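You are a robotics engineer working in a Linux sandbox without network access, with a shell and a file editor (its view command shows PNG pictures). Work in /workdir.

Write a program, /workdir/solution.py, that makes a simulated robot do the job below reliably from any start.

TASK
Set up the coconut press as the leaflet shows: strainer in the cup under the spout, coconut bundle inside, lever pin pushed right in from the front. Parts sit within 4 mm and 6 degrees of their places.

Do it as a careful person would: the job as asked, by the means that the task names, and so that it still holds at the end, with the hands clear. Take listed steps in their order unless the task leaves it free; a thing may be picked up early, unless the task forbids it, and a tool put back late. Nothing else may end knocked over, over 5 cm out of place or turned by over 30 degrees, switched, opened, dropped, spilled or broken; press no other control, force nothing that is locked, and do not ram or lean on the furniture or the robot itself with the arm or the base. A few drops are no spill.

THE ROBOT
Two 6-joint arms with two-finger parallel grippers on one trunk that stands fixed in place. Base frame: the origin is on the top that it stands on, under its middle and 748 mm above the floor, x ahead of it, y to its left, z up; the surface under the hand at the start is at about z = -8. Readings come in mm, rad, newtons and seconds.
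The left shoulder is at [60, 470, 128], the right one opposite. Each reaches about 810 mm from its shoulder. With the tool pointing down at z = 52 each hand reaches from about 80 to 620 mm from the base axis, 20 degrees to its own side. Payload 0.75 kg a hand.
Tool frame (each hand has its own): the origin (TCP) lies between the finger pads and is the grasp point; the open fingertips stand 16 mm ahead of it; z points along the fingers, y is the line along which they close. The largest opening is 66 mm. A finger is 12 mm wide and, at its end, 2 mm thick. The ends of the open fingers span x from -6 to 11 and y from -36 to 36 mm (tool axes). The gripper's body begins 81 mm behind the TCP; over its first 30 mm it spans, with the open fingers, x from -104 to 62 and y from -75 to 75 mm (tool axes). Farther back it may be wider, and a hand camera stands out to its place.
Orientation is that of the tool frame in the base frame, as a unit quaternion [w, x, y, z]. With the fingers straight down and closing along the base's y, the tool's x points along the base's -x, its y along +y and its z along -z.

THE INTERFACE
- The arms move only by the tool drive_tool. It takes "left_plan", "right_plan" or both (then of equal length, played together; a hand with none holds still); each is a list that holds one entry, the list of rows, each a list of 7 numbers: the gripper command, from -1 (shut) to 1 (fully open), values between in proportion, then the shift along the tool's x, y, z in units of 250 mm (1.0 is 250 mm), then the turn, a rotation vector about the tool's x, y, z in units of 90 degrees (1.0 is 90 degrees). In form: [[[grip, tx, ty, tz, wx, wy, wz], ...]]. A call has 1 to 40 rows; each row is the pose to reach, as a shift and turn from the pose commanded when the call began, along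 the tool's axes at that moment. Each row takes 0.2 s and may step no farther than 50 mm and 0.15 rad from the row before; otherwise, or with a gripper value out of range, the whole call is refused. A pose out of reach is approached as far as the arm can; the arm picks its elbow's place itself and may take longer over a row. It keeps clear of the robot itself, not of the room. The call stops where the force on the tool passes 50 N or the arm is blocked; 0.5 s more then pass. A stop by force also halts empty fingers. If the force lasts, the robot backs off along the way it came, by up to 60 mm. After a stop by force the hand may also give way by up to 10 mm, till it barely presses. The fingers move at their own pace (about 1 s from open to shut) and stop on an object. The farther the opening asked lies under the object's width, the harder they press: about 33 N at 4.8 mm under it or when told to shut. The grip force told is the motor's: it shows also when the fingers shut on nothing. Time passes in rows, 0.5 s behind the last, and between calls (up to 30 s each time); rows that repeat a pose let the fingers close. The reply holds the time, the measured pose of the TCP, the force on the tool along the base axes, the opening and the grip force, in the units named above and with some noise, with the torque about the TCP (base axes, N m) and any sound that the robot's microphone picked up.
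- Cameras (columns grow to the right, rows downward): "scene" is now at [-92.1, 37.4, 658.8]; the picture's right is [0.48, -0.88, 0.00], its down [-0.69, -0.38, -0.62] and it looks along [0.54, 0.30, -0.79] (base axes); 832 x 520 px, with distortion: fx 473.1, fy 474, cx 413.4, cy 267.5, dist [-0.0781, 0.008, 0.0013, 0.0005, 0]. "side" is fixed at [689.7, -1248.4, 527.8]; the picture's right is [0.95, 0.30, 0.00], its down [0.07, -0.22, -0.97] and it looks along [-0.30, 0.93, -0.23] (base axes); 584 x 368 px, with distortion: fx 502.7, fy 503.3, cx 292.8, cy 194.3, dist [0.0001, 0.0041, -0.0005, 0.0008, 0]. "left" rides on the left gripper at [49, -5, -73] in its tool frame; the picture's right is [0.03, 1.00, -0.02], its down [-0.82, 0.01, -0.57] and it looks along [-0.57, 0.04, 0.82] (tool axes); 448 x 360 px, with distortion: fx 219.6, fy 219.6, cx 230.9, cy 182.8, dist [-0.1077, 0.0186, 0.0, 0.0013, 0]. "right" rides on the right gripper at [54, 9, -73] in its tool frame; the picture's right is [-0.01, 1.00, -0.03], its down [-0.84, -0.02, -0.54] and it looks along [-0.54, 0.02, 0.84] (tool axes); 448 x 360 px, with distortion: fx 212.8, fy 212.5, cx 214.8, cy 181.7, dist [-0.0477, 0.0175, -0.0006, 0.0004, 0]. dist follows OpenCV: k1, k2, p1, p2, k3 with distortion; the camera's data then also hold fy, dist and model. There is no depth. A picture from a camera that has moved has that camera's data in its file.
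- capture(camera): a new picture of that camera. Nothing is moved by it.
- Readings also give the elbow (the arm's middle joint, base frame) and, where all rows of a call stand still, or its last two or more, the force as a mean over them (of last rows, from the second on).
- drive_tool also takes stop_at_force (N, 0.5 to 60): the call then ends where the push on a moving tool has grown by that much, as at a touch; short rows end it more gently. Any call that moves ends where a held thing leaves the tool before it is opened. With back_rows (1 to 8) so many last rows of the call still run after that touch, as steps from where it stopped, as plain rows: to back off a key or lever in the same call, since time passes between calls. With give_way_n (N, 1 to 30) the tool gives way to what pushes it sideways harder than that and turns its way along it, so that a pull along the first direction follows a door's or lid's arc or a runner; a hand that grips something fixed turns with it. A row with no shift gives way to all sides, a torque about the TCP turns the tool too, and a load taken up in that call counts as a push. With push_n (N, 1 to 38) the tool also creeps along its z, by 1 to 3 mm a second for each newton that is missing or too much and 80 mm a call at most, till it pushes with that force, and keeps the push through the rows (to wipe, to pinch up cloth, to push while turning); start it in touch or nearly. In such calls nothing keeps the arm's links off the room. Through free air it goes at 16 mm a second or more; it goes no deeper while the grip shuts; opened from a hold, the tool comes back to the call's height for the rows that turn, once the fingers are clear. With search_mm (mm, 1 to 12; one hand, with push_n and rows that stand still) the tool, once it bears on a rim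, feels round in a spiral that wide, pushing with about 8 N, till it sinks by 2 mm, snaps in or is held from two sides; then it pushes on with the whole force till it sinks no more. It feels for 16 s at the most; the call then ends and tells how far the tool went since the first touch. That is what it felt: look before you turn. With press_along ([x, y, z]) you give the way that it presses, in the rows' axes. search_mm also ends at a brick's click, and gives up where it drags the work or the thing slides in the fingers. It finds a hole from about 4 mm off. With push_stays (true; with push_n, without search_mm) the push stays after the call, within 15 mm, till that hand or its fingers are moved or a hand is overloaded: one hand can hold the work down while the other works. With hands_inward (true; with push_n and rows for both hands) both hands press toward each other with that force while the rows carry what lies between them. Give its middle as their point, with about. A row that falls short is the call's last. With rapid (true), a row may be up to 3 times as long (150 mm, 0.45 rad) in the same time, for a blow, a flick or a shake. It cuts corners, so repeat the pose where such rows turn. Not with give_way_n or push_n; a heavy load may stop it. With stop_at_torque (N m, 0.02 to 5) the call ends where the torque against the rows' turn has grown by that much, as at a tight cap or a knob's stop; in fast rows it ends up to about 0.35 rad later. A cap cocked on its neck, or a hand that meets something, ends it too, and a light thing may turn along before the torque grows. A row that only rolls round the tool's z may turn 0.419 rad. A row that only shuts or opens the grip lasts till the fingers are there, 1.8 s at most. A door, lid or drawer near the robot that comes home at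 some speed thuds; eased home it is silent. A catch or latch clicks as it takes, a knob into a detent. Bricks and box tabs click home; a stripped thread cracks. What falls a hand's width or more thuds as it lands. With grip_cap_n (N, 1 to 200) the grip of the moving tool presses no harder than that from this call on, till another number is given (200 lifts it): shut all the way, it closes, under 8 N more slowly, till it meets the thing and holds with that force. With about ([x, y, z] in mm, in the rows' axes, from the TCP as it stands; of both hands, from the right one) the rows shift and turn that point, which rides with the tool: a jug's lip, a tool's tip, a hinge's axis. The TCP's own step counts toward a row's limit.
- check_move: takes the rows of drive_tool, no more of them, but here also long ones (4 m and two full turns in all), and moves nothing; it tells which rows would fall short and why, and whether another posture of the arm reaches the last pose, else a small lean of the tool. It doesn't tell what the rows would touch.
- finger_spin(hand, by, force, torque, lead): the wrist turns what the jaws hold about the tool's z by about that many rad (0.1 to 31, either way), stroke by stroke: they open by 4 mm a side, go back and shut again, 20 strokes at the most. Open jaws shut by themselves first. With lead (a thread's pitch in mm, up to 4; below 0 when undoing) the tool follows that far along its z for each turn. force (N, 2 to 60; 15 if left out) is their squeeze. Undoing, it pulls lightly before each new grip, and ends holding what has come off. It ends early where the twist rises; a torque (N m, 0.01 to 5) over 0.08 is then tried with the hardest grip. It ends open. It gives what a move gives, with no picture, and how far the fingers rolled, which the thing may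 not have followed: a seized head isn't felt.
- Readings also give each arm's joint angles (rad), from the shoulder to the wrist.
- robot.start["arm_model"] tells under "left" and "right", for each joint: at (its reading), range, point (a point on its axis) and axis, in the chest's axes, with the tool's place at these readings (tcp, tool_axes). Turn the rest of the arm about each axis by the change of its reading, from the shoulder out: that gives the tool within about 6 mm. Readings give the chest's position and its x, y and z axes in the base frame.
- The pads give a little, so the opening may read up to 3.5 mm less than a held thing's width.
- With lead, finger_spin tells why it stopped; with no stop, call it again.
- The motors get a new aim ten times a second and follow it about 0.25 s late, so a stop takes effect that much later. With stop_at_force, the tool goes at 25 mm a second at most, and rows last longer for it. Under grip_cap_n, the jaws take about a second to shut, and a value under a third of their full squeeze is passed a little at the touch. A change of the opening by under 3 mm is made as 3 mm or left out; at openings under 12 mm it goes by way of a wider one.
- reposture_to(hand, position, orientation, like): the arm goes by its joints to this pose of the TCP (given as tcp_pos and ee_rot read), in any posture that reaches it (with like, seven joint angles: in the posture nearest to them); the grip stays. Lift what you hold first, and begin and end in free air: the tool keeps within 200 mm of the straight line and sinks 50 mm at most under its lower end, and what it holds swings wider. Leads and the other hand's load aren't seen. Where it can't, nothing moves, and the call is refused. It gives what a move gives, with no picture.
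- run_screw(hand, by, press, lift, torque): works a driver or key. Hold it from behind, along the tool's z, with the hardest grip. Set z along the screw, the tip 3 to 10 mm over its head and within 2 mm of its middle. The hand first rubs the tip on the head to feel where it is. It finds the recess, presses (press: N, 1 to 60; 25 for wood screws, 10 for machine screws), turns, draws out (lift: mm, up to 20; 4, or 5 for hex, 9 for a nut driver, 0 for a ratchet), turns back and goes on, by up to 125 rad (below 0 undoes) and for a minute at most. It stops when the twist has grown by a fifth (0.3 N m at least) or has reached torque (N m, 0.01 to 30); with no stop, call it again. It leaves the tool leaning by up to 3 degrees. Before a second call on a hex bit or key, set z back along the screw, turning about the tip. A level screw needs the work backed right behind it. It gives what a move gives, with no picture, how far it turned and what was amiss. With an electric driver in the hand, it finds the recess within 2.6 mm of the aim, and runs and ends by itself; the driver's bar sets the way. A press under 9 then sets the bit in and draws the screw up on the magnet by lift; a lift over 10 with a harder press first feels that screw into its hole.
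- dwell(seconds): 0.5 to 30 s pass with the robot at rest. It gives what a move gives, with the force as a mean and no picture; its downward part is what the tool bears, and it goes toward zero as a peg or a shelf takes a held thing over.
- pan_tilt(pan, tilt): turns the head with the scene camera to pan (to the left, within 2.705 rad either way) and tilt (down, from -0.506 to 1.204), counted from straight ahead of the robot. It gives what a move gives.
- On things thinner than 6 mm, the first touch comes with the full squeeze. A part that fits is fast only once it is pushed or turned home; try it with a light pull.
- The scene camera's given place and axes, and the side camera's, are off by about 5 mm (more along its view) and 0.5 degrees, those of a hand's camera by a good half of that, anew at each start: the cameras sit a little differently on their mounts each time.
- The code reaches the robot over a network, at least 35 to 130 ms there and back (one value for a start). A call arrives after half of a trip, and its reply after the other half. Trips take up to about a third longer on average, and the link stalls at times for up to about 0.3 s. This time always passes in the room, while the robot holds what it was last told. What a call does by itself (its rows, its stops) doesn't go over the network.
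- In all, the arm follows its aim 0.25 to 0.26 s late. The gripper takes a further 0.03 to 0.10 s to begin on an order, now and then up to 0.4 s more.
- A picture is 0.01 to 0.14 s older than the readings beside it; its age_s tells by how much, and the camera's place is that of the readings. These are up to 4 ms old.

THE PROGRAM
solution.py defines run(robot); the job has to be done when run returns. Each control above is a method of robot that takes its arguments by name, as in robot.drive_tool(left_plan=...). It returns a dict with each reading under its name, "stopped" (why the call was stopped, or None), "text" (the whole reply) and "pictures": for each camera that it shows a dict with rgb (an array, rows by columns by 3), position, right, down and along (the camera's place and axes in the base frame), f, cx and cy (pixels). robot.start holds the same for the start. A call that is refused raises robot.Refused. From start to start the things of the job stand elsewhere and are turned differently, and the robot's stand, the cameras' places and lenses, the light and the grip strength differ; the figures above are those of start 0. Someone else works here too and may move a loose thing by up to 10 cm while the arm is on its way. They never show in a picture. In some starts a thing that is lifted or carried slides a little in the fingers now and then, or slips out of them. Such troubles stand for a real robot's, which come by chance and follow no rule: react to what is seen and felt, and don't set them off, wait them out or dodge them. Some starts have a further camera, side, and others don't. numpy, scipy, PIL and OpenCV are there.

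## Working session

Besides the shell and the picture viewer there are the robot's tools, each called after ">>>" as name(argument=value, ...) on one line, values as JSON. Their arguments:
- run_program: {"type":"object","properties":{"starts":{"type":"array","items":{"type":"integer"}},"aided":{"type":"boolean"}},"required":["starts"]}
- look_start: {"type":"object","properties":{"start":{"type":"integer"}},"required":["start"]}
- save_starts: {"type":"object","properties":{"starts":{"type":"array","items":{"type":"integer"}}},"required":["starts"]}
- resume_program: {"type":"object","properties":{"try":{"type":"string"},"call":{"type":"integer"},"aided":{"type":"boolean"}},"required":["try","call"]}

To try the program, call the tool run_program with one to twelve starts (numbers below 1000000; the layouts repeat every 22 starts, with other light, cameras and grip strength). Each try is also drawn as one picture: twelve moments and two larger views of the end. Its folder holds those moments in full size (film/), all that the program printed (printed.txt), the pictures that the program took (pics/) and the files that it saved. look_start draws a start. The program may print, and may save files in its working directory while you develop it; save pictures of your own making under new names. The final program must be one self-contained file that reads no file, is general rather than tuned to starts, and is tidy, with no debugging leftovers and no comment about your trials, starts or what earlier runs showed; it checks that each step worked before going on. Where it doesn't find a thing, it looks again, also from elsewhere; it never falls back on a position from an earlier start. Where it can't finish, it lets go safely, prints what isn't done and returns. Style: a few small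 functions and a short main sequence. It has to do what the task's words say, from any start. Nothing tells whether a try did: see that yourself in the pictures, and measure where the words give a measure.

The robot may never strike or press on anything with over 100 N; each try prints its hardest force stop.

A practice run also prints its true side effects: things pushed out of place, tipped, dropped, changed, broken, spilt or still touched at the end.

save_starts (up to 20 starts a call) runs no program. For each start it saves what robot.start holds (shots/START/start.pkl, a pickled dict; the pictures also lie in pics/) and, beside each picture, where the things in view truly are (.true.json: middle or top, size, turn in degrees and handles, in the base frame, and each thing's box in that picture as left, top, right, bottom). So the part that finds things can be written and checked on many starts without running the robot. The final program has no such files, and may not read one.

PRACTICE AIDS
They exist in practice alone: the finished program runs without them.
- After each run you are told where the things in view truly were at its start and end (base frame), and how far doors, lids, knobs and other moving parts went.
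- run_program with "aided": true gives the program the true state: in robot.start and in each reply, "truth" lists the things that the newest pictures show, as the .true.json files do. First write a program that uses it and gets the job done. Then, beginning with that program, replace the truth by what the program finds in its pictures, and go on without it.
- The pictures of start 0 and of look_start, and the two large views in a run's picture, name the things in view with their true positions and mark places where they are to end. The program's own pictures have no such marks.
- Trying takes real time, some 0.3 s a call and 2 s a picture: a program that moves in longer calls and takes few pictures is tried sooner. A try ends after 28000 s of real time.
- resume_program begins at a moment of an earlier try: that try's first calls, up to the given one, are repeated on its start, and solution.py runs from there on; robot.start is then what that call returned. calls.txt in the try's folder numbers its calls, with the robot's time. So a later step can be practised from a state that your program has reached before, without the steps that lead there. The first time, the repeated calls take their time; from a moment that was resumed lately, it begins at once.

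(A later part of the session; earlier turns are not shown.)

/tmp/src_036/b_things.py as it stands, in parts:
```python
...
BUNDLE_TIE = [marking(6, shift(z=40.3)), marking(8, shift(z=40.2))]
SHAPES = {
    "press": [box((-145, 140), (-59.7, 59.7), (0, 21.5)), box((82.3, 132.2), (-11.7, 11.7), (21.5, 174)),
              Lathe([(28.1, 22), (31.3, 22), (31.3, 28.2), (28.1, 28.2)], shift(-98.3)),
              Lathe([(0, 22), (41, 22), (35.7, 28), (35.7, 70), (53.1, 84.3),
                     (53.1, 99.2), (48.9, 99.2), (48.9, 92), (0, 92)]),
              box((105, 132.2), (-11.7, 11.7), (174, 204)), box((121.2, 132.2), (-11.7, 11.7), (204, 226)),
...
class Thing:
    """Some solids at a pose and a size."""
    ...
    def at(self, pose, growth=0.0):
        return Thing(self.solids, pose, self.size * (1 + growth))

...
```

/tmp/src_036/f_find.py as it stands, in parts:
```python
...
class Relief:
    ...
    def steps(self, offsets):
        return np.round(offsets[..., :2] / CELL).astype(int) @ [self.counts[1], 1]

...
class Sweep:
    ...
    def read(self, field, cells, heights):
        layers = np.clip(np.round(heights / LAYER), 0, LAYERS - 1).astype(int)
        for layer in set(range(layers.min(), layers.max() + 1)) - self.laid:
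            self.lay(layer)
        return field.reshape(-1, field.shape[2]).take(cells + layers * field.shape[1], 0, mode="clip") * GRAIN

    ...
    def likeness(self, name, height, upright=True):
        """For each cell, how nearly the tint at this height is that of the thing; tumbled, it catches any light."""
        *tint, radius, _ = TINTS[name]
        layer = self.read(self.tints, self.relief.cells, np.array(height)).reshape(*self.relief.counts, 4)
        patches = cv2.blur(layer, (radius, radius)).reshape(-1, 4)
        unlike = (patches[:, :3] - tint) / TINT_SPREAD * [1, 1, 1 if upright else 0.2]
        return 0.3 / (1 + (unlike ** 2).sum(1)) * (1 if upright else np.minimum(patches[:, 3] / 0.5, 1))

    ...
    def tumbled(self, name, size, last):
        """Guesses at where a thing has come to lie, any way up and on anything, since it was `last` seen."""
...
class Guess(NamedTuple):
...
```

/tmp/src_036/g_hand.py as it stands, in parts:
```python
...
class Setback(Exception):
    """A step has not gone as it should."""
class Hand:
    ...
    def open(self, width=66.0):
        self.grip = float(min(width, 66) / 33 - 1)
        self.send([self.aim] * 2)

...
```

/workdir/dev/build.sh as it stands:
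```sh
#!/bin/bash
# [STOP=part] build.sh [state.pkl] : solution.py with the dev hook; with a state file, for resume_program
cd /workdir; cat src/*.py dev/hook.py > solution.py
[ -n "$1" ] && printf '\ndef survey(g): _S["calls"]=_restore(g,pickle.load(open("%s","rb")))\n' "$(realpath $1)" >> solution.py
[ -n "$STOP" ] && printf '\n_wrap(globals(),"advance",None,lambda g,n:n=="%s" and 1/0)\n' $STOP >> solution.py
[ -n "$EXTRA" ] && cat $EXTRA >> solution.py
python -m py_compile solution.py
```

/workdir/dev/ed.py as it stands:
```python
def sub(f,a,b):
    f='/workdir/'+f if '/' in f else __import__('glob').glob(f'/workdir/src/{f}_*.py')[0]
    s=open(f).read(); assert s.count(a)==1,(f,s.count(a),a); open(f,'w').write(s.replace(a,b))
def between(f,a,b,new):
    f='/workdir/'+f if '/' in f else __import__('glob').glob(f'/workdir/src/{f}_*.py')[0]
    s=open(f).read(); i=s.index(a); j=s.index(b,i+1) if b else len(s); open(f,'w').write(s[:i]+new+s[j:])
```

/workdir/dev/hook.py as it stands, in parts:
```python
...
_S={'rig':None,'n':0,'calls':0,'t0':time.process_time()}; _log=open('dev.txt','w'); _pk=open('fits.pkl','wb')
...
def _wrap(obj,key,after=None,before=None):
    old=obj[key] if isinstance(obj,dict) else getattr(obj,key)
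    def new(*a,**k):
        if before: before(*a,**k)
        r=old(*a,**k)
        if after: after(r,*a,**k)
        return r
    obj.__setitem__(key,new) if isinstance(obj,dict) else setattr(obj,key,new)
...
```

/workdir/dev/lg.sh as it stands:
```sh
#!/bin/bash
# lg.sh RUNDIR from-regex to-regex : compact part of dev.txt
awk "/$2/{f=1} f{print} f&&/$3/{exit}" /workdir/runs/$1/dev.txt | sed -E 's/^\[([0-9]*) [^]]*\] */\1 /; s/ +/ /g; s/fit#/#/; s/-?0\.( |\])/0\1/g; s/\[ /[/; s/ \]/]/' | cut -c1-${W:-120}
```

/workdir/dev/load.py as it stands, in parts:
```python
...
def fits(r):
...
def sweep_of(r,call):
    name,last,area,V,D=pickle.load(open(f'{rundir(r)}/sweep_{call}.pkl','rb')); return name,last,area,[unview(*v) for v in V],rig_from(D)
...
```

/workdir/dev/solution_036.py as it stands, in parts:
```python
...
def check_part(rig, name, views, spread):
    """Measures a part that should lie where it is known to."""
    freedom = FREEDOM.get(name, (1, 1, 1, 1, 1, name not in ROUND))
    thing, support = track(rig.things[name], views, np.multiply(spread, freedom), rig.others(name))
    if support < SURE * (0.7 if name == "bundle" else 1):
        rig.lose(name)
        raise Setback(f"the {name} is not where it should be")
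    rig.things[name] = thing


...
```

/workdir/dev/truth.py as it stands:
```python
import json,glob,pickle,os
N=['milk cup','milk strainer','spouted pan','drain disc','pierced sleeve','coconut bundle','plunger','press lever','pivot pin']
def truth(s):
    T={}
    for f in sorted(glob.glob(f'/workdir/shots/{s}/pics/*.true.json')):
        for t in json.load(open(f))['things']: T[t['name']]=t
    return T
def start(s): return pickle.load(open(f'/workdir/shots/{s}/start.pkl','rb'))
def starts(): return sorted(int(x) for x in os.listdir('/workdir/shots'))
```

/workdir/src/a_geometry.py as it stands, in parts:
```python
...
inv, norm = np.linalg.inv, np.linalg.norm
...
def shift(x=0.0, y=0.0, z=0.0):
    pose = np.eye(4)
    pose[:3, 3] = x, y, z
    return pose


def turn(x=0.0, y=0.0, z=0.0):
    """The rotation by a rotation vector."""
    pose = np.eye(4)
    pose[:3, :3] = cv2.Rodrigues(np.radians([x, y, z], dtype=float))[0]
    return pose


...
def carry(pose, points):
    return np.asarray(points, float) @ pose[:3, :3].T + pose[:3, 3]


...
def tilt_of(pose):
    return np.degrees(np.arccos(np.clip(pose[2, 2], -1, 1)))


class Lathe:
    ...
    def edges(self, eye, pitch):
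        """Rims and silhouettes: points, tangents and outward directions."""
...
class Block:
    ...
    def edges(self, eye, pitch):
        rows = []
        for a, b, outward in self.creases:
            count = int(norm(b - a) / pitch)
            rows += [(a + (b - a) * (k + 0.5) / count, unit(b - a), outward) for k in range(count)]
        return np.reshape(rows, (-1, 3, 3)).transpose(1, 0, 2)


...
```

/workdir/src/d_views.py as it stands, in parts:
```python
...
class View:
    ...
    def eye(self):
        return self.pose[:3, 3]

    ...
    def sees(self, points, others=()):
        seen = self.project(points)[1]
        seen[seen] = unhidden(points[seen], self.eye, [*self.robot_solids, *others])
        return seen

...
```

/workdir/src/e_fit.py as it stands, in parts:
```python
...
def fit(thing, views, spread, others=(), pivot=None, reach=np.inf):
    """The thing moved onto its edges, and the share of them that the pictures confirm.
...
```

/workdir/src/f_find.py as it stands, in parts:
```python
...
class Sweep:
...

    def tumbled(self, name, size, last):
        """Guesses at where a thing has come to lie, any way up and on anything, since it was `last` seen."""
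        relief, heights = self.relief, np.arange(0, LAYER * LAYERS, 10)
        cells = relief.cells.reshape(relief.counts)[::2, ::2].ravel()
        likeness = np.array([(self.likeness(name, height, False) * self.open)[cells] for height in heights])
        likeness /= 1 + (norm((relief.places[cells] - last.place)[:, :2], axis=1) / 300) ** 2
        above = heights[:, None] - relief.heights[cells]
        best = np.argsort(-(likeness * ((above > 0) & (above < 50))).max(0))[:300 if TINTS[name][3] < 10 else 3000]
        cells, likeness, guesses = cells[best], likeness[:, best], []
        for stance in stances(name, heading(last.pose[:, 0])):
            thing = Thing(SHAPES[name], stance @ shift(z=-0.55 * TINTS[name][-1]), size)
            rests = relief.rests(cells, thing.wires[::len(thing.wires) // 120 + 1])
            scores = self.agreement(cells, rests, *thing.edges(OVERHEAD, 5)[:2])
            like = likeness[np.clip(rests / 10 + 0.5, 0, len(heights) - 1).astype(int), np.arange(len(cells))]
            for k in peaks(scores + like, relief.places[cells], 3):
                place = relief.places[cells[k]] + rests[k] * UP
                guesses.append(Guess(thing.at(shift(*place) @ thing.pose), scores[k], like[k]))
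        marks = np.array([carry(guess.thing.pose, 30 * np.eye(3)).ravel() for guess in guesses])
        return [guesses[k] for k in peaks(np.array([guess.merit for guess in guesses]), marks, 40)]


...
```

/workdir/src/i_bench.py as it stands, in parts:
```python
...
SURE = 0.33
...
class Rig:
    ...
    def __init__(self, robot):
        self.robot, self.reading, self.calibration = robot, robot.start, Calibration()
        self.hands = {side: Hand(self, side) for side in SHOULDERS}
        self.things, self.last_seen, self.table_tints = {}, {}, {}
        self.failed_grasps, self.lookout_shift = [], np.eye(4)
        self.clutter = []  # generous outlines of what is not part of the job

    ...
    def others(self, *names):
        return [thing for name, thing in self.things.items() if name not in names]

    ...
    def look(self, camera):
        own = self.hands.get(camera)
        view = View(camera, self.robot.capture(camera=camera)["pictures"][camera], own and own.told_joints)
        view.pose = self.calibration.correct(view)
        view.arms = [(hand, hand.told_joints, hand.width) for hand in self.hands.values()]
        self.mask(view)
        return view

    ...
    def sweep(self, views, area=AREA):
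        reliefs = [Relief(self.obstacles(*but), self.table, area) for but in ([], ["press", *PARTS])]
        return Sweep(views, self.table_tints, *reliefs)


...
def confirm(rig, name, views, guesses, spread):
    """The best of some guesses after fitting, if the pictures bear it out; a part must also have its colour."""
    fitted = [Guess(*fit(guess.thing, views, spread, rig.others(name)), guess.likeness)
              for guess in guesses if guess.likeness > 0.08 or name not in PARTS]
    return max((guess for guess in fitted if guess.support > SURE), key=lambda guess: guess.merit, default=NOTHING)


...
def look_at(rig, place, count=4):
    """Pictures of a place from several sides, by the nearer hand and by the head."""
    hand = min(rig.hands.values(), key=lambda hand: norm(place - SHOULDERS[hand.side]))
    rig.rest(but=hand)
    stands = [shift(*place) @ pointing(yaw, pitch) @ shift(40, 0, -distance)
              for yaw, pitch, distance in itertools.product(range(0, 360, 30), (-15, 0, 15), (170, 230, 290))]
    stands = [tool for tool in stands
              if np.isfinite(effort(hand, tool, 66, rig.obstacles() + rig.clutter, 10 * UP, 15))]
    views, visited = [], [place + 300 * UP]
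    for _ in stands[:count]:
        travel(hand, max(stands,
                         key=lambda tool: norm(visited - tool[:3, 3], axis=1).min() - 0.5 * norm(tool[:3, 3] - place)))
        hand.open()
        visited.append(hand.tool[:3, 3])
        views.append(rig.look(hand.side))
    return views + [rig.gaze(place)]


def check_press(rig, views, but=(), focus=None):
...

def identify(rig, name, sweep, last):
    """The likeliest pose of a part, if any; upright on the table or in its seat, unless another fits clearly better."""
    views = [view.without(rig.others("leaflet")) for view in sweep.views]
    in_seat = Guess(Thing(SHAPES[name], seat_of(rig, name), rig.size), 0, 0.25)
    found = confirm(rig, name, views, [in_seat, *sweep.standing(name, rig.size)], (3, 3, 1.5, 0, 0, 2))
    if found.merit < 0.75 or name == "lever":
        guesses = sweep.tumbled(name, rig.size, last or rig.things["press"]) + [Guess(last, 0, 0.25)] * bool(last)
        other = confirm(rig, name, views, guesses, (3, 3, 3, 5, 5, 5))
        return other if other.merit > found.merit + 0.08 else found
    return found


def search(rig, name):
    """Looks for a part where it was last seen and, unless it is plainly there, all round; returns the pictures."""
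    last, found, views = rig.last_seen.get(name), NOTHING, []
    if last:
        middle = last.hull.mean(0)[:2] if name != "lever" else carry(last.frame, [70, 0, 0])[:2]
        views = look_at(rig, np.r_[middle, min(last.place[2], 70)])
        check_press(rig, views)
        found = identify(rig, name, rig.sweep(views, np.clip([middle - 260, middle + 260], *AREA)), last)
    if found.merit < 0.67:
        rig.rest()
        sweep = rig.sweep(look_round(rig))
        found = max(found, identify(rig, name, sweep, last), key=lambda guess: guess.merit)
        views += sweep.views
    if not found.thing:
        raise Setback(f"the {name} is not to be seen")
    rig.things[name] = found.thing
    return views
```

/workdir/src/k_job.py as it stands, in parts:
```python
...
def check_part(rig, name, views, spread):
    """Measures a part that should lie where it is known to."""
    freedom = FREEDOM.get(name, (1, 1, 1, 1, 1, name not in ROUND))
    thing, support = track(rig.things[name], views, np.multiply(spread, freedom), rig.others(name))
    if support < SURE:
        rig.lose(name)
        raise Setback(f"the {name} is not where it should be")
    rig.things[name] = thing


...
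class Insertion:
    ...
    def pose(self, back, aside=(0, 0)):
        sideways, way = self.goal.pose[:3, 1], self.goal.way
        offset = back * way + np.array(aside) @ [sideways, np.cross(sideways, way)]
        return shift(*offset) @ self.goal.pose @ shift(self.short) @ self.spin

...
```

View /tmp/a.png

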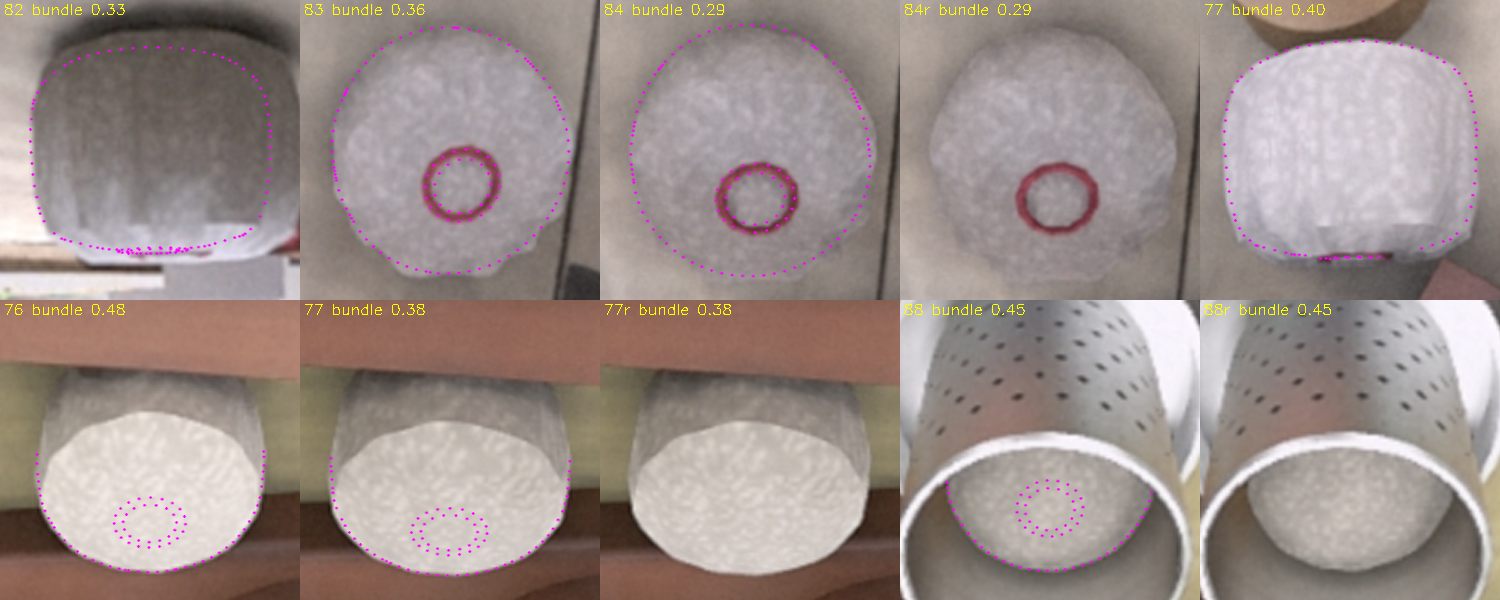

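```bash
cd /workdir
cd dev; python - <<'E'
from ed import *
sub('k','support < SURE:','support < SURE * (0.7 if name == "bundle" else 1):')
sub('i','def identify(','''def right_way_up(rig, bundle, views):
    """The bundle's outline is much the same either way up: its tie is on the end that shows it, or else hidden."""
    def tie_seen(thing):
        body, tie = (Thing(solids, thing.pose, thing.size) for solids in (thing.solids[:1], BUNDLE_TIE))
        return fit(tie, views, (2, 2, 1), [body, *rig.others("bundle")])[1] or 0.38

    return max(bundle, bundle.at(bundle.pose @ shift(z=39.5 * bundle.size) @ turn(x=180)), key=tie_seen)


def identify(''')
E
cat > t21.py <<'E'
from load import *
def tie(t,V,O): return fit(Thing(BUNDLE_TIE,t.pose,t.size),V,(2,2,1),[Thing(t.solids[:1],t.pose,t.size),*O])[1]
flip=lambda b:b.at(b.pose@shift(z=39.5*b.size)@turn(x=180))
R=[]
for d in sorted(glob.glob('/workdir/runs/03[2-4]_*')+glob.glob('/workdir/runs/040_*')):
    r=d.split('/')[-1]
    for n,f in fits(r).items():
        if f['names']==['bundle'] and np.allclose(f['pivot'],f['before'].pose):
            R.append((round(float(tie(f['after'],f['views'],f['others'])),2),round(float(tie(flip(f['after']),f['views'],f['others'])),2),round(float(f['sup']),2),r,n))
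print(len(R)); [print(x) for x in sorted(R)[:16]]; print([x for x in R if x[1]>0])
for r,c in [('026_start128',307),('027_start132',365),('032_start157',260),('038_start205',313),('040_start213',250),('040_start213',286),('040_start213',403),('040_start215',309),('040_start215',345),('040_start217',307)]:
    name,last,area,V,g=sweep_of(r,c); sw=g.sweep(V,area); f=identify(g,name,sw,Thing(SHAPES[name],last,g.size))
    print(r,c,len(V),f.thing and (f.thing.place,round(tilt_of(f.thing.pose)),'%.2f tie %.2f flipped %.2f'%(f.support,tie(f.thing,V,g.others()),tie(flip(f.thing),V,g.others()))))
E
cat > t22.py <<'E'
from load import *
for c in (434,488,543):
    name,last,area,V,g=sweep_of('040_start217',c); sw=g.sweep(V,area)
    for lp in (last,shift(450,350,0)):
        G=sw.tumbled(name,g.size,Thing(SHAPES[name],lp,g.size))
        N=[x for x in G if norm(np.mean(x.thing.bounds,0)-[604,519,19])<30]
        print(c,len(N),[(round(tilt_of(x.thing.pose)),round(x.support,2),round(float(x.likeness),2),round(float(fit(x.thing,V,(3,3,3,5,5,5),g.others())[1]),2)) for x in N[:4]])
    cell=sw.relief.steps(np.array([604,519])-sw.relief.corner); print([round(float(sw.likeness(name,h,False)[cell]),2) for h in (10,20,30)],sw.read(sw.tints,np.array([cell]),np.array(20)))
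E
(python t21.py > /tmp/o1 & python t22.py > /tmp/o2; wait); cat /tmp/o1 /tmp/o2 | sed 's/np.float64//g'
```

```text
131
(0.0, 0.0, 0.3, '034_start191', 72)
(0.0, 0.0, 0.36, '034_start191', 71)
(0.0, 0.0, 0.41, '034_start192', 70)
(0.0, 0.0, 0.45, '034_start192', 69)
(0.0, 0.0, 0.46, '033_start183', 77)
(0.0, 0.0, 0.48, '033_start183', 78)
(0.0, 0.0, 0.48, '034_start197', 78)
(0.0, 0.0, 0.55, '040_start213', 76)
(0.06, 0.0, 0.06, '032_start157', 67)
(0.08, 0.0, 0.14, '040_start217', 72)
(0.16, 0.0, 0.43, '040_start215', 93)
(0.19, 0.0, 0.38, '040_start215', 77)
(0.2, 0.0, 0.45, '040_start215', 88)
(0.21, 0.0, 0.48, '040_start215', 76)
(0.29, 0.0, 0.35, '033_start176', 90)
(0.32, 0.0, 0.31, '033_start176', 85)
[]
026_start128 307 5 (array([156.53,  73.03,  -7.71]), 0, '0.54 tie 0.00 flipped 0.00')
027_start132 365 5 (array([241.99,  48.14,  -4.76]), 0, '0.62 tie 0.76 flipped 0.00')
032_start157 260 5 (array([250.6 , -27.66,  -4.12]), 0, '0.51 tie 0.00 flipped 0.00')
038_start205 313 5 (array([371.26,  97.44,  97.35]), 0, '0.56 tie 0.68 flipped 0.00')
040_start213 250 5 (array([ 317.3 , -160.36,   -9.56]), 0, '0.45 tie 0.65 flipped 0.00')
040_start213 286 16 (array([ 318.05, -160.2 ,  -10.35]), 0, '0.54 tie 0.69 flipped 0.00')
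040_start213 403 16 (array([184.  , -31.3 ,  21.35]), 93, '0.47 tie 0.00 flipped 0.24')
040_start215 309 5 (array([232.92, 105.45,  -1.62]), 0, '0.43 tie 0.13 flipped 0.00')
040_start215 345 16 (array([233.04, 105.53,  -2.9 ]), 0, '0.34 tie 0.09 flipped 0.00')
040_start217 307 5 (array([ 264.52, -114.82,   -4.02]), 0, '0.51 tie 0.00 flipped 0.00')
434 0 []
434 39 [(130, (0.41), 0.15, 0.25), (130, (0.41), 0.15, 0.28), (110, (0.4), 0.15, 0.5), (110, (0.4), 0.14, 0.25)]
[0.22, 0.21, 0.22] [[0.14 0.   0.02 0.86]]
488 0 []
488 40 [(110, (0.42), 0.14, 0.48), (130, (0.4), 0.15, 0.26), (30, (0.42), 0.13, 0.18), (130, (0.39), 0.15, 0.25)]
[0.22, 0.21, 0.22] [[0.14 0.   0.04 0.83]]
543 0 []
543 38 [(130, (0.4), 0.16, 0.29), (110, (0.4), 0.15, 0.48), (130, (0.39), 0.16, 0.31), (140, (0.39), 0.16, 0.27)]
[0.23, 0.23, 0.23] [[ 0.16 -0.05 -0.04  0.79]]
```

```bash
cd /workdir/dev; cat > t23.py <<'E'
from load import *
f=fits('034_start192')[69]; t=f['after']; v=f['views'][0]
T=Thing(BUNDLE_TIE,t.pose,t.size); B=Thing(t.solids[:1],t.pose,t.size)
P=T.edges(v.eye,2)[0]; print(len(P),v.sees(P).sum(),v.sees(P,[B]).sum(),v.sees(P,f['others']).sum(),carry(t.back,v.eye))
for sp in ((2,2,1),(2,2,0),(1,1,0.3)):
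    r,s=fit(T,[v],sp,[B]); print(s,r.place-t.place)
E
python t23.py
```

```text
43 43 43 43 [-55.1   -5.08 174.19]
0.0 [-1.25 -0.29 -1.46]
0.8471057 [-1.85 -0.37 -0.  ]
0.84997547 [-1.79 -0.36 -0.15]
```

```bash
cd /workdir/dev; sed -i 's/V,(2,2,1)/V,(2,2)/' t21.py; python - <<'E'
from ed import *
sub('i','views, (2, 2, 1), [body','views, (2, 2), [body')
sub('f','''    def tumbled(self, name, size, last):
        """Guesses at where a thing has come to lie, any way up and on anything, since it was `last` seen."""
''','''    def tumbled(self, name, size, last, reach):
        """Guesses at how a thing lies, any way up and on anything, likely within `reach` of where it was `last`."""
''')
sub('f','axis=1) / 300) ** 2','axis=1) / reach) ** 2')
sub('i','''        guesses = sweep.tumbled(name, rig.size, last or rig.things["press"]) + [Guess(last, 0, 0.25)] * bool(last)
        other = confirm(rig, name, views, guesses, (3, 3, 3, 5, 5, 5))
''','''        guesses = sweep.tumbled(name, rig.size, last or rig.things["press"], 300 * (1 + 2 * rig.vain_searches))
        other = confirm(rig, name, views, guesses + [Guess(last, 0, 0.25)] * bool(last), (3, 3, 3, 5, 5, 5))
''')
sub('i','self.failed_grasps, self.lookout_shift = [], np.eye(4)','self.failed_grasps, self.vain_searches, self.lookout_shift = [], 0, np.eye(4)')
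sub('i','''    if not found.thing:
        raise Setback(f"the {name} is not to be seen")
    rig.things[name] = found.thing
''','''    rig.vain_searches = 0 if found.thing else rig.vain_searches + 1
    if not found.thing:
        raise Setback(f"the {name} is not to be seen")
    rig.things[name] = right_way_up(rig, found.thing, views) if name == "bundle" else found.thing
''')
E
cat > t22.py <<'E'
from load import *
for r,c in [('040_start217',488),('040_start217',543),('027_start130',109),('027_start133',133),('027_start131',377),('027_start134',352),('040_start213',403)]:
    name,last,area,V,g=sweep_of(r,c); sw=g.sweep(V,area)
    for k in (1,2):
        g.vain_searches=k; f=identify(g,name,sw,Thing(SHAPES[name],last,g.size))
        print(r,c,name,k,f.thing and (np.mean(f.thing.bounds,0).round(),round(tilt_of(f.thing.pose)),'%.2f %.2f'%(f.support,f.likeness)))
E
(python t21.py > /tmp/o1 & python t22.py > /tmp/o2; wait); cat /tmp/o1 /tmp/o2 | sed 's/np.float64//g'
```

```text
131
(0.0, 0.0, 0.55, '040_start213', 76)
(0.06, 0.0, 0.14, '040_start217', 72)
(0.07, 0.0, 0.06, '032_start157', 67)
(0.16, 0.0, 0.43, '040_start215', 93)
(0.19, 0.0, 0.48, '040_start215', 76)
(0.21, 0.0, 0.45, '040_start215', 88)
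(0.22, 0.0, 0.38, '040_start215', 77)
(0.3, 0.0, 0.35, '033_start176', 90)
(0.34, 0.0, 0.31, '033_start176', 85)
(0.47, 0.0, 0.41, '040_start215', 72)
(0.48, 0.0, 0.37, '034_start193', 68)
(0.48, 0.0, 0.41, '033_start177', 81)
(0.49, 0.0, 0.29, '040_start213', 84)
(0.54, 0.0, 0.4, '040_start213', 77)
(0.55, 0.0, 0.36, '040_start213', 83)
(0.55, 0.0, 0.37, '040_start213', 65)
[]
026_start128 307 5 (array([156.53,  73.02,  -7.69]), 0, '0.54 tie 0.67 flipped 0.00')
027_start132 365 5 (array([241.99,  48.13,  -4.77]), 0, '0.62 tie 0.74 flipped 0.00')
032_start157 260 5 (array([250.62, -27.66,  -4.14]), 0, '0.51 tie 0.47 flipped 0.00')
038_start205 313 5 (array([371.25,  97.44,  97.39]), 0, '0.56 tie 0.66 flipped 0.00')
040_start213 250 5 (array([ 317.32, -160.37,   -9.54]), 0, '0.45 tie 0.64 flipped 0.00')
040_start213 286 16 (array([ 318.04, -160.2 ,  -10.35]), 0, '0.54 tie 0.67 flipped 0.00')
040_start213 403 16 (array([183.96, -31.36,  21.45]), 94, '0.46 tie 0.29 flipped 0.20')
040_start215 309 5 (array([232.91, 105.44,  -1.62]), 0, '0.43 tie 0.15 flipped 0.00')
040_start215 345 16 (array([233.04, 105.53,  -2.92]), 0, '0.34 tie 0.09 flipped 0.00')
040_start217 307 5 (array([ 264.53, -114.82,   -4.03]), 0, '0.51 tie 0.50 flipped 0.00')
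040_start217 488 plunger 1 (array([609., 518.,  23.]), 111, '0.48 0.18')
040_start217 488 plunger 2 (array([609., 518.,  24.]), 112, '0.49 0.21')
040_start217 543 plunger 1 (array([608., 517.,  25.]), 110, '0.49 0.19')
040_start217 543 plunger 2 (array([607., 518.,  25.]), 108, '0.47 0.22')Traceback (most recent call last):
  File "/workdir/dev/t22.py", line 5, in <module>
    g.vain_searches=k; f=identify(g,name,sw,Thing(SHAPES[name],last,g.size))
                                            ~~~~~^^^^^^^^^^^^^^^^^^^^^^^^^^
  File "/workdir/src/b_things.py", line 45, in __init__
    self.frame = pose @ np.diag([size, size, size, 1])
                 ~~~~~^~~~~~~~~~~~~~~~~~~~~~~~~~~~~~~~
ValueError: matmul: Input operand 0 does not have enough dimensions (has 0, gufunc core with signature (n?,k),(k,m?)->(n?,m?) requires 1)
```

```bash
cd /workdir/dev; python - <<'E'
from ed import *
sub('i','[1] or 0.38','[1] or SURE')
sub('k','''    hand.open()
    check_part(rig, name, [rig.look(hand.side)], (2.5, 2.5, 1.2, 0, 0, 1.5))
''','''    hand.open()
    views = [rig.look(hand.side)]
    check_part(rig, name, views, (2.5, 2.5, 1.2, 0, 0, 1.5))
    if name == "bundle" and tilt_of(right_way_up(rig, views).pose) > tilt_of(rig.things[name].pose) + 90:
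        raise Setback("the bundle's tie is not on top")
''')
sub('i','def right_way_up(rig, bundle, views):','def right_way_up(rig, views):')
sub('i','    return max(bundle, bundle.at(','    bundle = rig.things["bundle"]\n    return max(bundle, bundle.at(')
sub('i','''    rig.things[name] = right_way_up(rig, found.thing, views) if name == "bundle" else found.thing
''','''    rig.things[name] = found.thing
    if name == "bundle":
        rig.things[name] = right_way_up(rig, views)
''')
E
cd ..; awk 'length>120' src/*.py; cat > dev/lim.py <<'E'

def _stuck(g,n):
    _S['tries']=_S.get('tries',[])+[n]
    if _S['tries'].count(n)>11: 1/0
_wrap(globals(),'advance',None,_stuck)
E
ls runs/040_start215/ runs/040_start217 | grep -E "state_(29|38)"; STOP=plunger EXTRA=dev/lim.py dev/build.sh runs/040_start215/state_293.pkl
```

```text
state_293.pkl
state_293.pkl
state_380.pkl
```

>>> resume_program(try="040_start215", call=293, aided=true)

```text
start 215: the program ran to its end; ended at 998 s after 203 calls; force stops 0; side effects: press bag was dropped, not set down; picture: runs/041_start215/film.png
truly, at the start (base frame, mm): milk cup middle [292.0, 367.0, 20.0], turned -86.0 degrees; milk strainer middle [236.0, 478.0, 8.0], turned 119.0 degrees; spouted pan middle [69.0, 262.0, 7.0], turned -95.0 degrees; drain disc middle [431.0, 99.0, 3.0], turned 176.0 degrees; pierced sleeve middle [374.0, 524.0, 34.0], turned -87.0 degrees; coconut bundle middle [131.0, -34.0, 16.0], turned -82.0 degrees; plunger middle [386.0, -69.0, 24.0], turned -2.0 degrees; press lever middle [215.0, 182.0, 10.0], turned -89.0 degrees; pivot pin middle [340.0, -8.0, 6.0], turned -84.0 degrees; powder drawer middle [271.0, -322.0, 18.0], turned -68.0 degrees; washing-up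 liquid middle [142.0, -252.0, 97.0], turned 29.0 degrees; clamp plate middle [496.0, -511.0, 13.0], turned -89.0 degrees; plate rest middle [496.0, -511.0, 3.0], turned -89.0 degrees; picture leaflet middle [591.0, 229.0, 134.0], turned -85.0 degrees; copper hopper middle [447.0, -245.0, 27.0], turned -81.0 degrees; wing nut middle [336.0, -232.0, 7.0], turned -68.0 degrees
truly, at the end (base frame, mm): milk cup middle [312.0, 259.0, 42.0], turned -171.0 degrees; milk strainer middle [312.0, 258.0, 66.0], turned 110.0 degrees; spouted pan middle [320.0, 183.0, 98.0], turned -84.0 degrees; drain disc middle [323.0, 162.0, 97.0], turned -42.0 degrees; pierced sleeve middle [324.0, 161.0, 128.0], turned -153.0 degrees; coconut bundle middle [237.0, 107.0, 16.0], turned 11.0 degrees; plunger middle [386.0, -69.0, 24.0], turned -2.0 degrees; press lever middle [205.0, 195.0, 10.0], turned -94.0 degrees; pivot pin middle [340.0, -8.0, 6.0], turned -84.0 degrees; powder drawer middle [271.0, -322.0, 18.0], turned -68.0 degrees; washing-up liquid middle [142.0, -252.0, 97.0], turned 29.0 degrees; clamp plate middle [496.0, -511.0, 13.0], turned -89.0 degrees; plate rest middle [496.0, -511.0, 3.0], turned -89.0 degrees; spacer middle [232.0, -206.0, 11.0], turned -92.0 degrees; spacer middle [273.0, -195.0, 11.0], turned -140.0 degrees; wing nut middle [336.0, -232.0, 7.0], turned -68.0 degrees
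Setback: the fingers don't get round the bundle
Setback: the fingers don't get round the bundle
Setback: the fingers don't get round the bundle
Setback: the bundle can't be taken as it lies
Setback: the bundle can't be taken as it lies
```

```bash
cd /workdir; W=140 dev/lg.sh 041_start215 "find" "CRASH" | grep -v "settle\|CRASH\|TB\|whole\|truth" | head -50
```

```text
309 find bundle [232.9 105.4 -1.9] yaw -0 tilt 0 sup 0.41 like 0.23
309 find bundle none
345 find bundle [233.2 105. -2.6] yaw 0 tilt 0 sup 0.33 like 0.28
345 find bundle [241.8 116.7 43.] yaw -46 tilt 122 sup 0.35 like 0.26
345 TAKE bundle left effort 50.7 [140 100] tilt 40 [-74. 43. 74. 19. 99. 28.]
349 #2 bundle 0.49 [-1.4 0.5 0 0 0 0]
354 #3 bundle 0.38 [-0.6 -0.6 0 0 0 0]
360 creep 18.8 -8,-15,16 -15,-19,46 -11,-7,49 -13,-20,63 -11,-21,59 -15,-20,60 F [1. -10 22.]
364 creep -1.3 5,2,-26 3,-5,5 8,-12,9 F [-2. 10 1.]
383 find bundle none
383 find bundle [232.9 105.4 34.8] yaw -0 tilt 179 sup 0.59 like 0.25
383 TAKE bundle left effort 61.4 [140 100] tilt 40 [-74. 43. 73. 19. 99. 29.]
387 #5 bundle 0.51 [-0.3 -0.5 0 0 0 0]
390 #6 bundle 0.51 [-0.2 0.2 0 0 0 0]
395 creep 19.6 -9,3,40 -13,-13,60 -13,-19,61 -13,-19,61 -16,-19,59 F [-1. -3. 22.]
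399 creep 0.7 -2,-1,-10 9,-8,7 10,-3,-9 F [-2. 10 0]
418 find bundle [232.5 106.2 -2.2] yaw -0 tilt 0 sup 0.39 like 0.28
418 find bundle [234.1 106. 33.4] yaw -0 tilt 175 sup 0.58 like 0.25
418 TAKE bundle right effort 66.3 [140 100] tilt 39 [71. 35. 90 21. 17. 160]
424 #8 bundle 0.54 [-0.4 1.9 0 0 0 0]
428 #9 bundle 0.48 [0.6 -0.1 0 0 0 0]
435 creep 16.2 5,16,35 14,25,66 5,31,83 8,27,93 8,23,97 14,23,99 16,26,102 F [-2. -9. 23.]
441 creep 0.2 -5,-13,-65 -16,-27,-93 -14,-17,-40 -5,-1,-19 -11,0,-5 F [2. 8. -3.]
462 find bundle [233.9 106.6 -1.2] yaw -0 tilt 0 sup 0.42 like 0.28
462 find bundle [236. 106.5 34.1] yaw -0 tilt 173 sup 0.59 like 0.25
478 find bundle [234. 106.2 -1.4] yaw 0 tilt 0 sup 0.39 like 0.28
478 find bundle [236.1 107. 33.8] yaw -0 tilt 172 sup 0.55 like 0.25
494 find bundle [233.6 106.3 -1.8] yaw 0 tilt 0 sup 0.42 like 0.29
494 find bundle [236.5 106.8 33.4] yaw -0 tilt 171 sup 0.60 like 0.25
```

```bash
cd /workdir; STOP=lever EXTRA=dev/lim.py dev/build.sh runs/040_start217/state_380.pkl
```

```text
(no output)
```

>>> resume_program(try="040_start217", call=380, aided=true)

```text
start 217: the program ran to its end; ended at 1159 s after 246 calls; force stops 1, the hardest at 50 N; side effects: none; picture: runs/042_start217/film.png
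truly, at the start (base frame, mm): milk cup middle [281.0, 287.0, 19.0], turned -73.0 degrees; milk strainer middle [120.0, 299.0, 7.0], turned -42.0 degrees; spouted pan middle [318.0, 435.0, 7.0], turned -79.0 degrees; drain disc middle [422.0, 293.0, 2.0], turned -11.0 degrees; pierced sleeve middle [422.0, 487.0, 31.0], turned -71.0 degrees; coconut bundle middle [355.0, -83.0, 15.0], turned 112.0 degrees; plunger middle [415.0, 9.0, 22.0], turned -175.0 degrees; press lever middle [183.0, 95.0, 9.0], turned -82.0 degrees; pivot pin middle [482.0, -77.0, 5.0], turned -86.0 degrees; powder drawer middle [251.0, -388.0, 19.0], turned -98.0 degrees; clamp plate middle [478.0, -522.0, 12.0], turned -87.0 degrees; copper hopper middle [486.0, -361.0, 25.0], turned -117.0 degrees; plate rest middle [478.0, -522.0, 2.0], turned -87.0 degrees; wing nut middle [321.0, -267.0, 7.0], turned -131.0 degrees; spacer middle [171.0, -285.0, 10.0], turned -143.0 degrees; wing nut middle [386.0, -258.0, 7.0], turned -130.0 degrees
truly, at the end (base frame, mm): milk cup middle [311.0, 211.0, 39.0], turned -44.0 degrees; milk strainer middle [312.0, 211.0, 61.0], turned 21.0 degrees; spouted pan middle [315.0, 139.0, 92.0], turned -86.0 degrees; drain disc middle [317.0, 120.0, 91.0], turned -98.0 degrees; pierced sleeve middle [317.0, 121.0, 120.0], turned -158.0 degrees; coconut bundle middle [317.0, 121.0, 115.0], turned -126.0 degrees; plunger middle [317.0, 121.0, 159.0], turned -120.0 degrees; press lever middle [183.0, 95.0, 9.0], turned -82.0 degrees; pivot pin middle [482.0, -77.0, 5.0], turned -86.0 degrees; picture leaflet middle [591.0, 176.0, 131.0], turned -87.0 degrees; powder drawer middle [251.0, -388.0, 19.0], turned -98.0 degrees; clamp plate middle [478.0, -522.0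, 12.0], turned -87.0 degrees; plate rest middle [478.0, -522.0, 2.0], turned -87.0 degrees; spacer middle [171.0, -285.0, 10.0], turned -143.0 degrees; copper hopper middle [486.0, -361.0, 25.0], turned -117.0 degrees; wing nut middle [321.0, -267.0, 7.0], turned -131.0 degrees
Setback: the plunger is not to be seen
Setback: the left arm was stopped: stopped in row 2 (left hand): the force on the tool passed its limit at 50 N (the readings are from after the stop); the commanded pose is now the measured one
Setback: the fingers don't get round the plunger
```

```bash
cd /workdir; W=140 dev/lg.sh 042_start217 "TAKE" "CRASH" | grep -v "CRASH\|TB\|whole" | head -50
```

```text
488 TAKE plunger left effort 86.8 [100 140] tilt 51 [17. 30 106. -86. 33. -93.]
493 #3 plunger 0.46 [1. 1.3 -0.2 0 0 0]
500 TEXT stopped in row 2 (left hand): the force on the tool passed its limit at 50 N (the readings are from after the stop); the commanded 
503 find plunger [612.4 522.2 -3.6] yaw 0 tilt 0 sup 0.37 like 0.25
503 find plunger [628. 518.1 28.8] yaw -104 tilt 110 sup 0.58 like 0.25
503 truth {'centre': [604.0, 519.0, 19.0], 'yaw': 166.0, 'tilt': 110}
503 TAKE plunger left effort 84.2 [100 140] tilt 51 [17. 29. 108. -87. 33. -93.]
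506 #5 plunger 0.52 [0.2 -0.3 -2.2 0 0 0]
516 settle 12 [1.1 4.1 8.]
517 #6 plunger 0.51 [-0.5 0.7 -0.4 0 0 0]
518 creep 30.8 -5,24,83 F [-37. -8. 21.]
525 creep -0.1 5,-74,-47 8,-52,-17 2,-24,-11 13,-14,2 -3,-18,-8 3,-4,7 F [4. 2. -4.]
529 find plunger [612. 523.2 -4.3] yaw -0 tilt 0 sup 0.35 like 0.24
529 find plunger [628.2 518.6 28.7] yaw -105 tilt 111 sup 0.63 like 0.25
529 truth {'centre': [604.0, 519.0, 19.0], 'yaw': 166.0, 'tilt': 110}
529 TAKE plunger left effort 95.3 [100 140] tilt 51 [-4. 27. 112. 101. 23. 83.]
534 #8 plunger 0.47 [1.1 0.1 -1.9 0 0 0]
539 settle 3 [1. 0.2 -0.4]
540 #9 plunger 0.45 [0.7 -0.7 -0.2 0 0 0]
544 creep 0.3 -10,6,-9 10,-0,1 12,3,-1 8,0,15 F [-6. 1. 2.]
545 shut 28.5 22.1
547 #10 plunger 0.53 [0 -0.3 0.9 -1.2 -1.7 -0.1]
551 #11 plunger 0.57 [0.7 -0.1 0.1 0.4 -0.4 0]
556 settle 5 [0.3 0.8 -1.3]
557 #12 plunger 0.55 [0.1 -0.1 0 0 -0.3 0]
563 settle 6 [0.2 0.2 -0.7]
564 creep -0.7 3,6,-21 F [1. 3. 4.]
565 #13 plunger 0.52 [-1. 0.2 0 0 -0.3 0]
569 creep -0.0 -14,9,-12 5,8,-25 -6,8,-11 F [2. 1. -4.]
572 #14 plunger 0.49 [-0.7 -3.3 0 0 0 0]
572 TAKE plunger left effort 1.7 seat tilt 0 [-83. 7. 119. 0 54. 7.]
576 #15 plunger 0.58 [1.2 4.2 -0.2 0 0 0]
584 settle 6 [0 -0.2 -0.4]
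585 #16 plunger 0.59 [-0.4 0.1 -0.3 0 0 0]
589 creep 0.2 20,16,-21 22,3,-6 -1,-3,-13 11,7,2 F [0 -2. 4.]
590 shut 28.2 21.9
592 #17 plunger 0.54 [0.3 1.1 1.3 -0.5 0.2 0.1]
594 #18 plunger 0.52 [-0.3 0 0.3 0.4 0 0]
597 settle 3 [-0.1 0.9 2.]
598 #21 plunger 0.54 [0 0 0 -0.3 0.2 0.1]
606 settle 8 [0.4 1.5 -2.2]
610 creep -1.0 -5,13,-27 -8,16,-38 -4,11,-23 -12,15,-10 F [0 -1. 5.]
611 #24 plunger 0.57 [0.5 0 -0.3 0.1 -0.9 -0.1]
621 creep 3.3 -1,27,-36 -7,13,-48 -7,14,-48 5,21,-48 -1,30,-36 -11,20,-33 -11,20,-33 -11,20,-33 -11,20,-33 F [-1. 0 -2.]
624 #26 sleeve 0.47 [-0.9 0.6 0.7 0 0 0]
624 #27 plunger 0.61 [0.9 1.2 2. 0.2 0 0]
624 #28 plunger 0.58 [-0.3 -0.1 0 0 0 0]
624 plunger off [-0.1 0 0 0 0 -0.1]
```

```bash
cd /workdir; cat src/*.py > solution.py; python -m py_compile solution.py && python -c "import solution"; python -m pyflakes solution.py 2>&1 | head -5; awk 'length>120' solution.py; wc -l solution.py; diff dev/solution_036.py solution.py; cp solution.py dev/solution_043.py; cat dev/chk.py; tail -2 dev/ends.txt
```

```text
python3.13: No module named pyflakes
1779 solution.py
7a8
> import copy
323a325
>         self.free = np.ones(self.rgb.shape[:2], np.uint8)  # the pixels whose edges count
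348a351,364
>     def counts(self, pixels):
>         return cv2.remap(self.free, pixels.astype(np.float32), None, cv2.INTER_NEAREST, borderValue=1) > 0
> 
>     def without(self, things):
>         """The view, less the edges that these things account for."""
>         view, free = copy.copy(self), self.free.copy()
>         for thing in things:
>             points = thing.edges(self.eye, 1.5)[0]
>             points = points[self.sees(points, [other for other in things if other is not thing])]
>             columns, rows = self.project(points)[0].round().astype(int).T
>             free[rows, columns] = 0
>         view.free = cv2.erode(free, np.ones((3, 3)))
>         return view
> 
519c535,537
<     return (rise == ndimage.maximum_filter1d(rise, 7, 1)) * clean / (clean + 4), slopes
---
>     peaks = view.counts(line) * (rise == ndimage.maximum_filter1d(rise, 7, 1)) * clean / (clean + 4)
>     own = view.counts(pixels[None])[0]
>     return peaks[own], slopes[own]
682,683c700,701
<     def tumbled(self, name, size, last):
<         """Guesses at where a thing has come to lie, any way up and on anything, since it was `last` seen."""
---
>     def tumbled(self, name, size, last, reach):
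>         """Guesses at how a thing lies, any way up and on anything, likely within `reach` of where it was `last`."""
687c705
<         likeness /= 1 + (norm((relief.places[cells] - last.place)[:, :2], axis=1) / 300) ** 2
---
>         likeness /= 1 + (norm((relief.places[cells] - last.place)[:, :2], axis=1) / reach) ** 2
1028c1046
<         self.failed_grasps, self.lookout_shift = [], np.eye(4)
---
>         self.failed_grasps, self.vain_searches, self.lookout_shift = [], 0, np.eye(4)
1227a1246,1255
> def right_way_up(rig, views):
>     """The bundle's outline is much the same either way up: its tie is on the end that shows it, or else hidden."""
>     def tie_seen(thing):
>         body, tie = (Thing(solids, thing.pose, thing.size) for solids in (thing.solids[:1], BUNDLE_TIE))
>         return fit(tie, views, (2, 2), [body, *rig.others("bundle")])[1] or SURE
> 
>     bundle = rig.things["bundle"]
>     return max(bundle, bundle.at(bundle.pose @ shift(z=39.5 * bundle.size) @ turn(x=180)), key=tie_seen)
> 
> 
1229,1230c1257,1260
<     """The likeliest pose of a part, if any; upright on the table, unless another fits clearly better."""
<     found = confirm(rig, name, sweep.views, sweep.standing(name, rig.size), (3, 3, 1.5, 0, 0, 2))
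---
>     """The likeliest pose of a part, if any; upright on the table or in its seat, unless another fits clearly better."""
>     views = [view.without(rig.others("leaflet")) for view in sweep.views]
>     in_seat = Guess(Thing(SHAPES[name], seat_of(rig, name), rig.size), 0, 0.25)
>     found = confirm(rig, name, views, [in_seat, *sweep.standing(name, rig.size)], (3, 3, 1.5, 0, 0, 2))
1232,1233c1262,1263
<         guesses = sweep.tumbled(name, rig.size, last or rig.things["press"]) + [Guess(last, 0, 0.25)] * bool(last)
<         other = confirm(rig, name, sweep.views, guesses, (3, 3, 3, 5, 5, 5))
---
>         guesses = sweep.tumbled(name, rig.size, last or rig.things["press"], 300 * (1 + 2 * rig.vain_searches))
>         other = confirm(rig, name, views, guesses + [Guess(last, 0, 0.25)] * bool(last), (3, 3, 3, 5, 5, 5))
1239,1240c1269,1270
<     """Looks for a part round where it was last seen and, unless it is plainly there, all over the table."""
<     last, found = rig.last_seen.get(name), NOTHING
---
>     """Looks for a part where it was last seen and, unless it is plainly there, all round; returns the pictures."""
>     last, found, views = rig.last_seen.get(name), NOTHING, []
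1246c1276
<     if found.merit < 0.62:
---
>     if found.merit < 0.67:
1248c1278,1281
<         found = max(found, identify(rig, name, rig.sweep(look_round(rig)), last), key=lambda guess: guess.merit)
---
>         sweep = rig.sweep(look_round(rig))
>         found = max(found, identify(rig, name, sweep, last), key=lambda guess: guess.merit)
>         views += sweep.views
>     rig.vain_searches = 0 if found.thing else rig.vain_searches + 1
1251a1285,1287
>     if name == "bundle":
>         rig.things[name] = right_way_up(rig, views)
>     return views
1510c1546,1549
<     check_part(rig, name, [rig.look(hand.side)], (2.5, 2.5, 1.2, 0, 0, 1.5))
---
>     views = [rig.look(hand.side)]
>     check_part(rig, name, views, (2.5, 2.5, 1.2, 0, 0, 1.5))
>     if name == "bundle" and tilt_of(right_way_up(rig, views).pose) > tilt_of(rig.things[name].pose) + 90:
>         raise Setback("the bundle's tie is not on top")
1633a1673,1683
> def check_host(rig, name, views):
>     """Measures what a part went into; the bundle goes along with it, and any part is lost with it."""
>     try:
>         check_part(rig, PARTS[name].host, views, (1, 1, 0.3, 0, 0, 1.5))
>     except Setback:
>         rig.lose(name)
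>         raise
>     if name == "bundle":
>         rig.things[name] = rig.things[name].at(seat_of(rig, name))
> 
> 
1640,1641c1690,1691
<     for host in hosts:
<         check_part(rig, host, views, (1, 1, 0.3, 0, 0, 1.5))
---
>     if hosts:
>         check_host(rig, name, views)
1694c1744,1746
<         search(rig, name)
---
>         views = search(rig, name)
>         if seated(rig, name):
>             check_seat(rig, name, views)
# chk.py < lines "start x,y,z ... (9 parts) panyaw leveryaw": offsets of the end truth from the nominal assembly (press frame fitted to cup, pan, disc, lever, pin)
import sys,numpy as np
from scipy.optimize import least_squares
nom=dict(cup=(-98.3,0,46),strainer=(-98.3,0,70),pan=(-21,0,103),disc=(0,0,102),sleeve=(0,0,133.5),bundle=(0,0,128),plunger=(0,0,175.2),lever=(-22.2,0,218),pin=(100.3,-8,218))
N=np.array(list(nom.values()))
for l in sys.stdin:
    w=l.split(); P=np.array([x.split(',') for x in w[1:10]],float); yaws=np.array(w[10:12],float)
    def off(p):
        c,s=np.cos(p[3]),np.sin(p[3]); return (P-p[:3])@np.array([[c,-s,0],[s,c,0],[0,0,1]])-N*p[4]
    p=least_squares(lambda p:off(p)[[0,0,2,3,7,8]].ravel(),[*P[3,:2],0,-1.57,1]).x; o=off(p); d=np.linalg.norm(o,axis=1)
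    print(w[0],'s%.3f'%p[4],' '.join('%s %.1f'%(k[:4],v) for k,v in zip(nom,d)),'| pinY %.1f yaws'%o[8,1],(yaws-np.degrees(p[3])).round(),'OK' if d.max()<=4 and abs(yaws-np.degrees(p[3])).max()<=6 else 'BAD')
209 291,246,35 291,244,57 298,173,88 300,153,87 301,153,116 301,153,111 301,154,155 297,176,194 300,62,194 -86 -85
211 385,210,39 386,210,63 377,133,97 375,112,96 376,111,128 373,112,123 376,111,171 377,135,213 354,12,213 -96 -97
```

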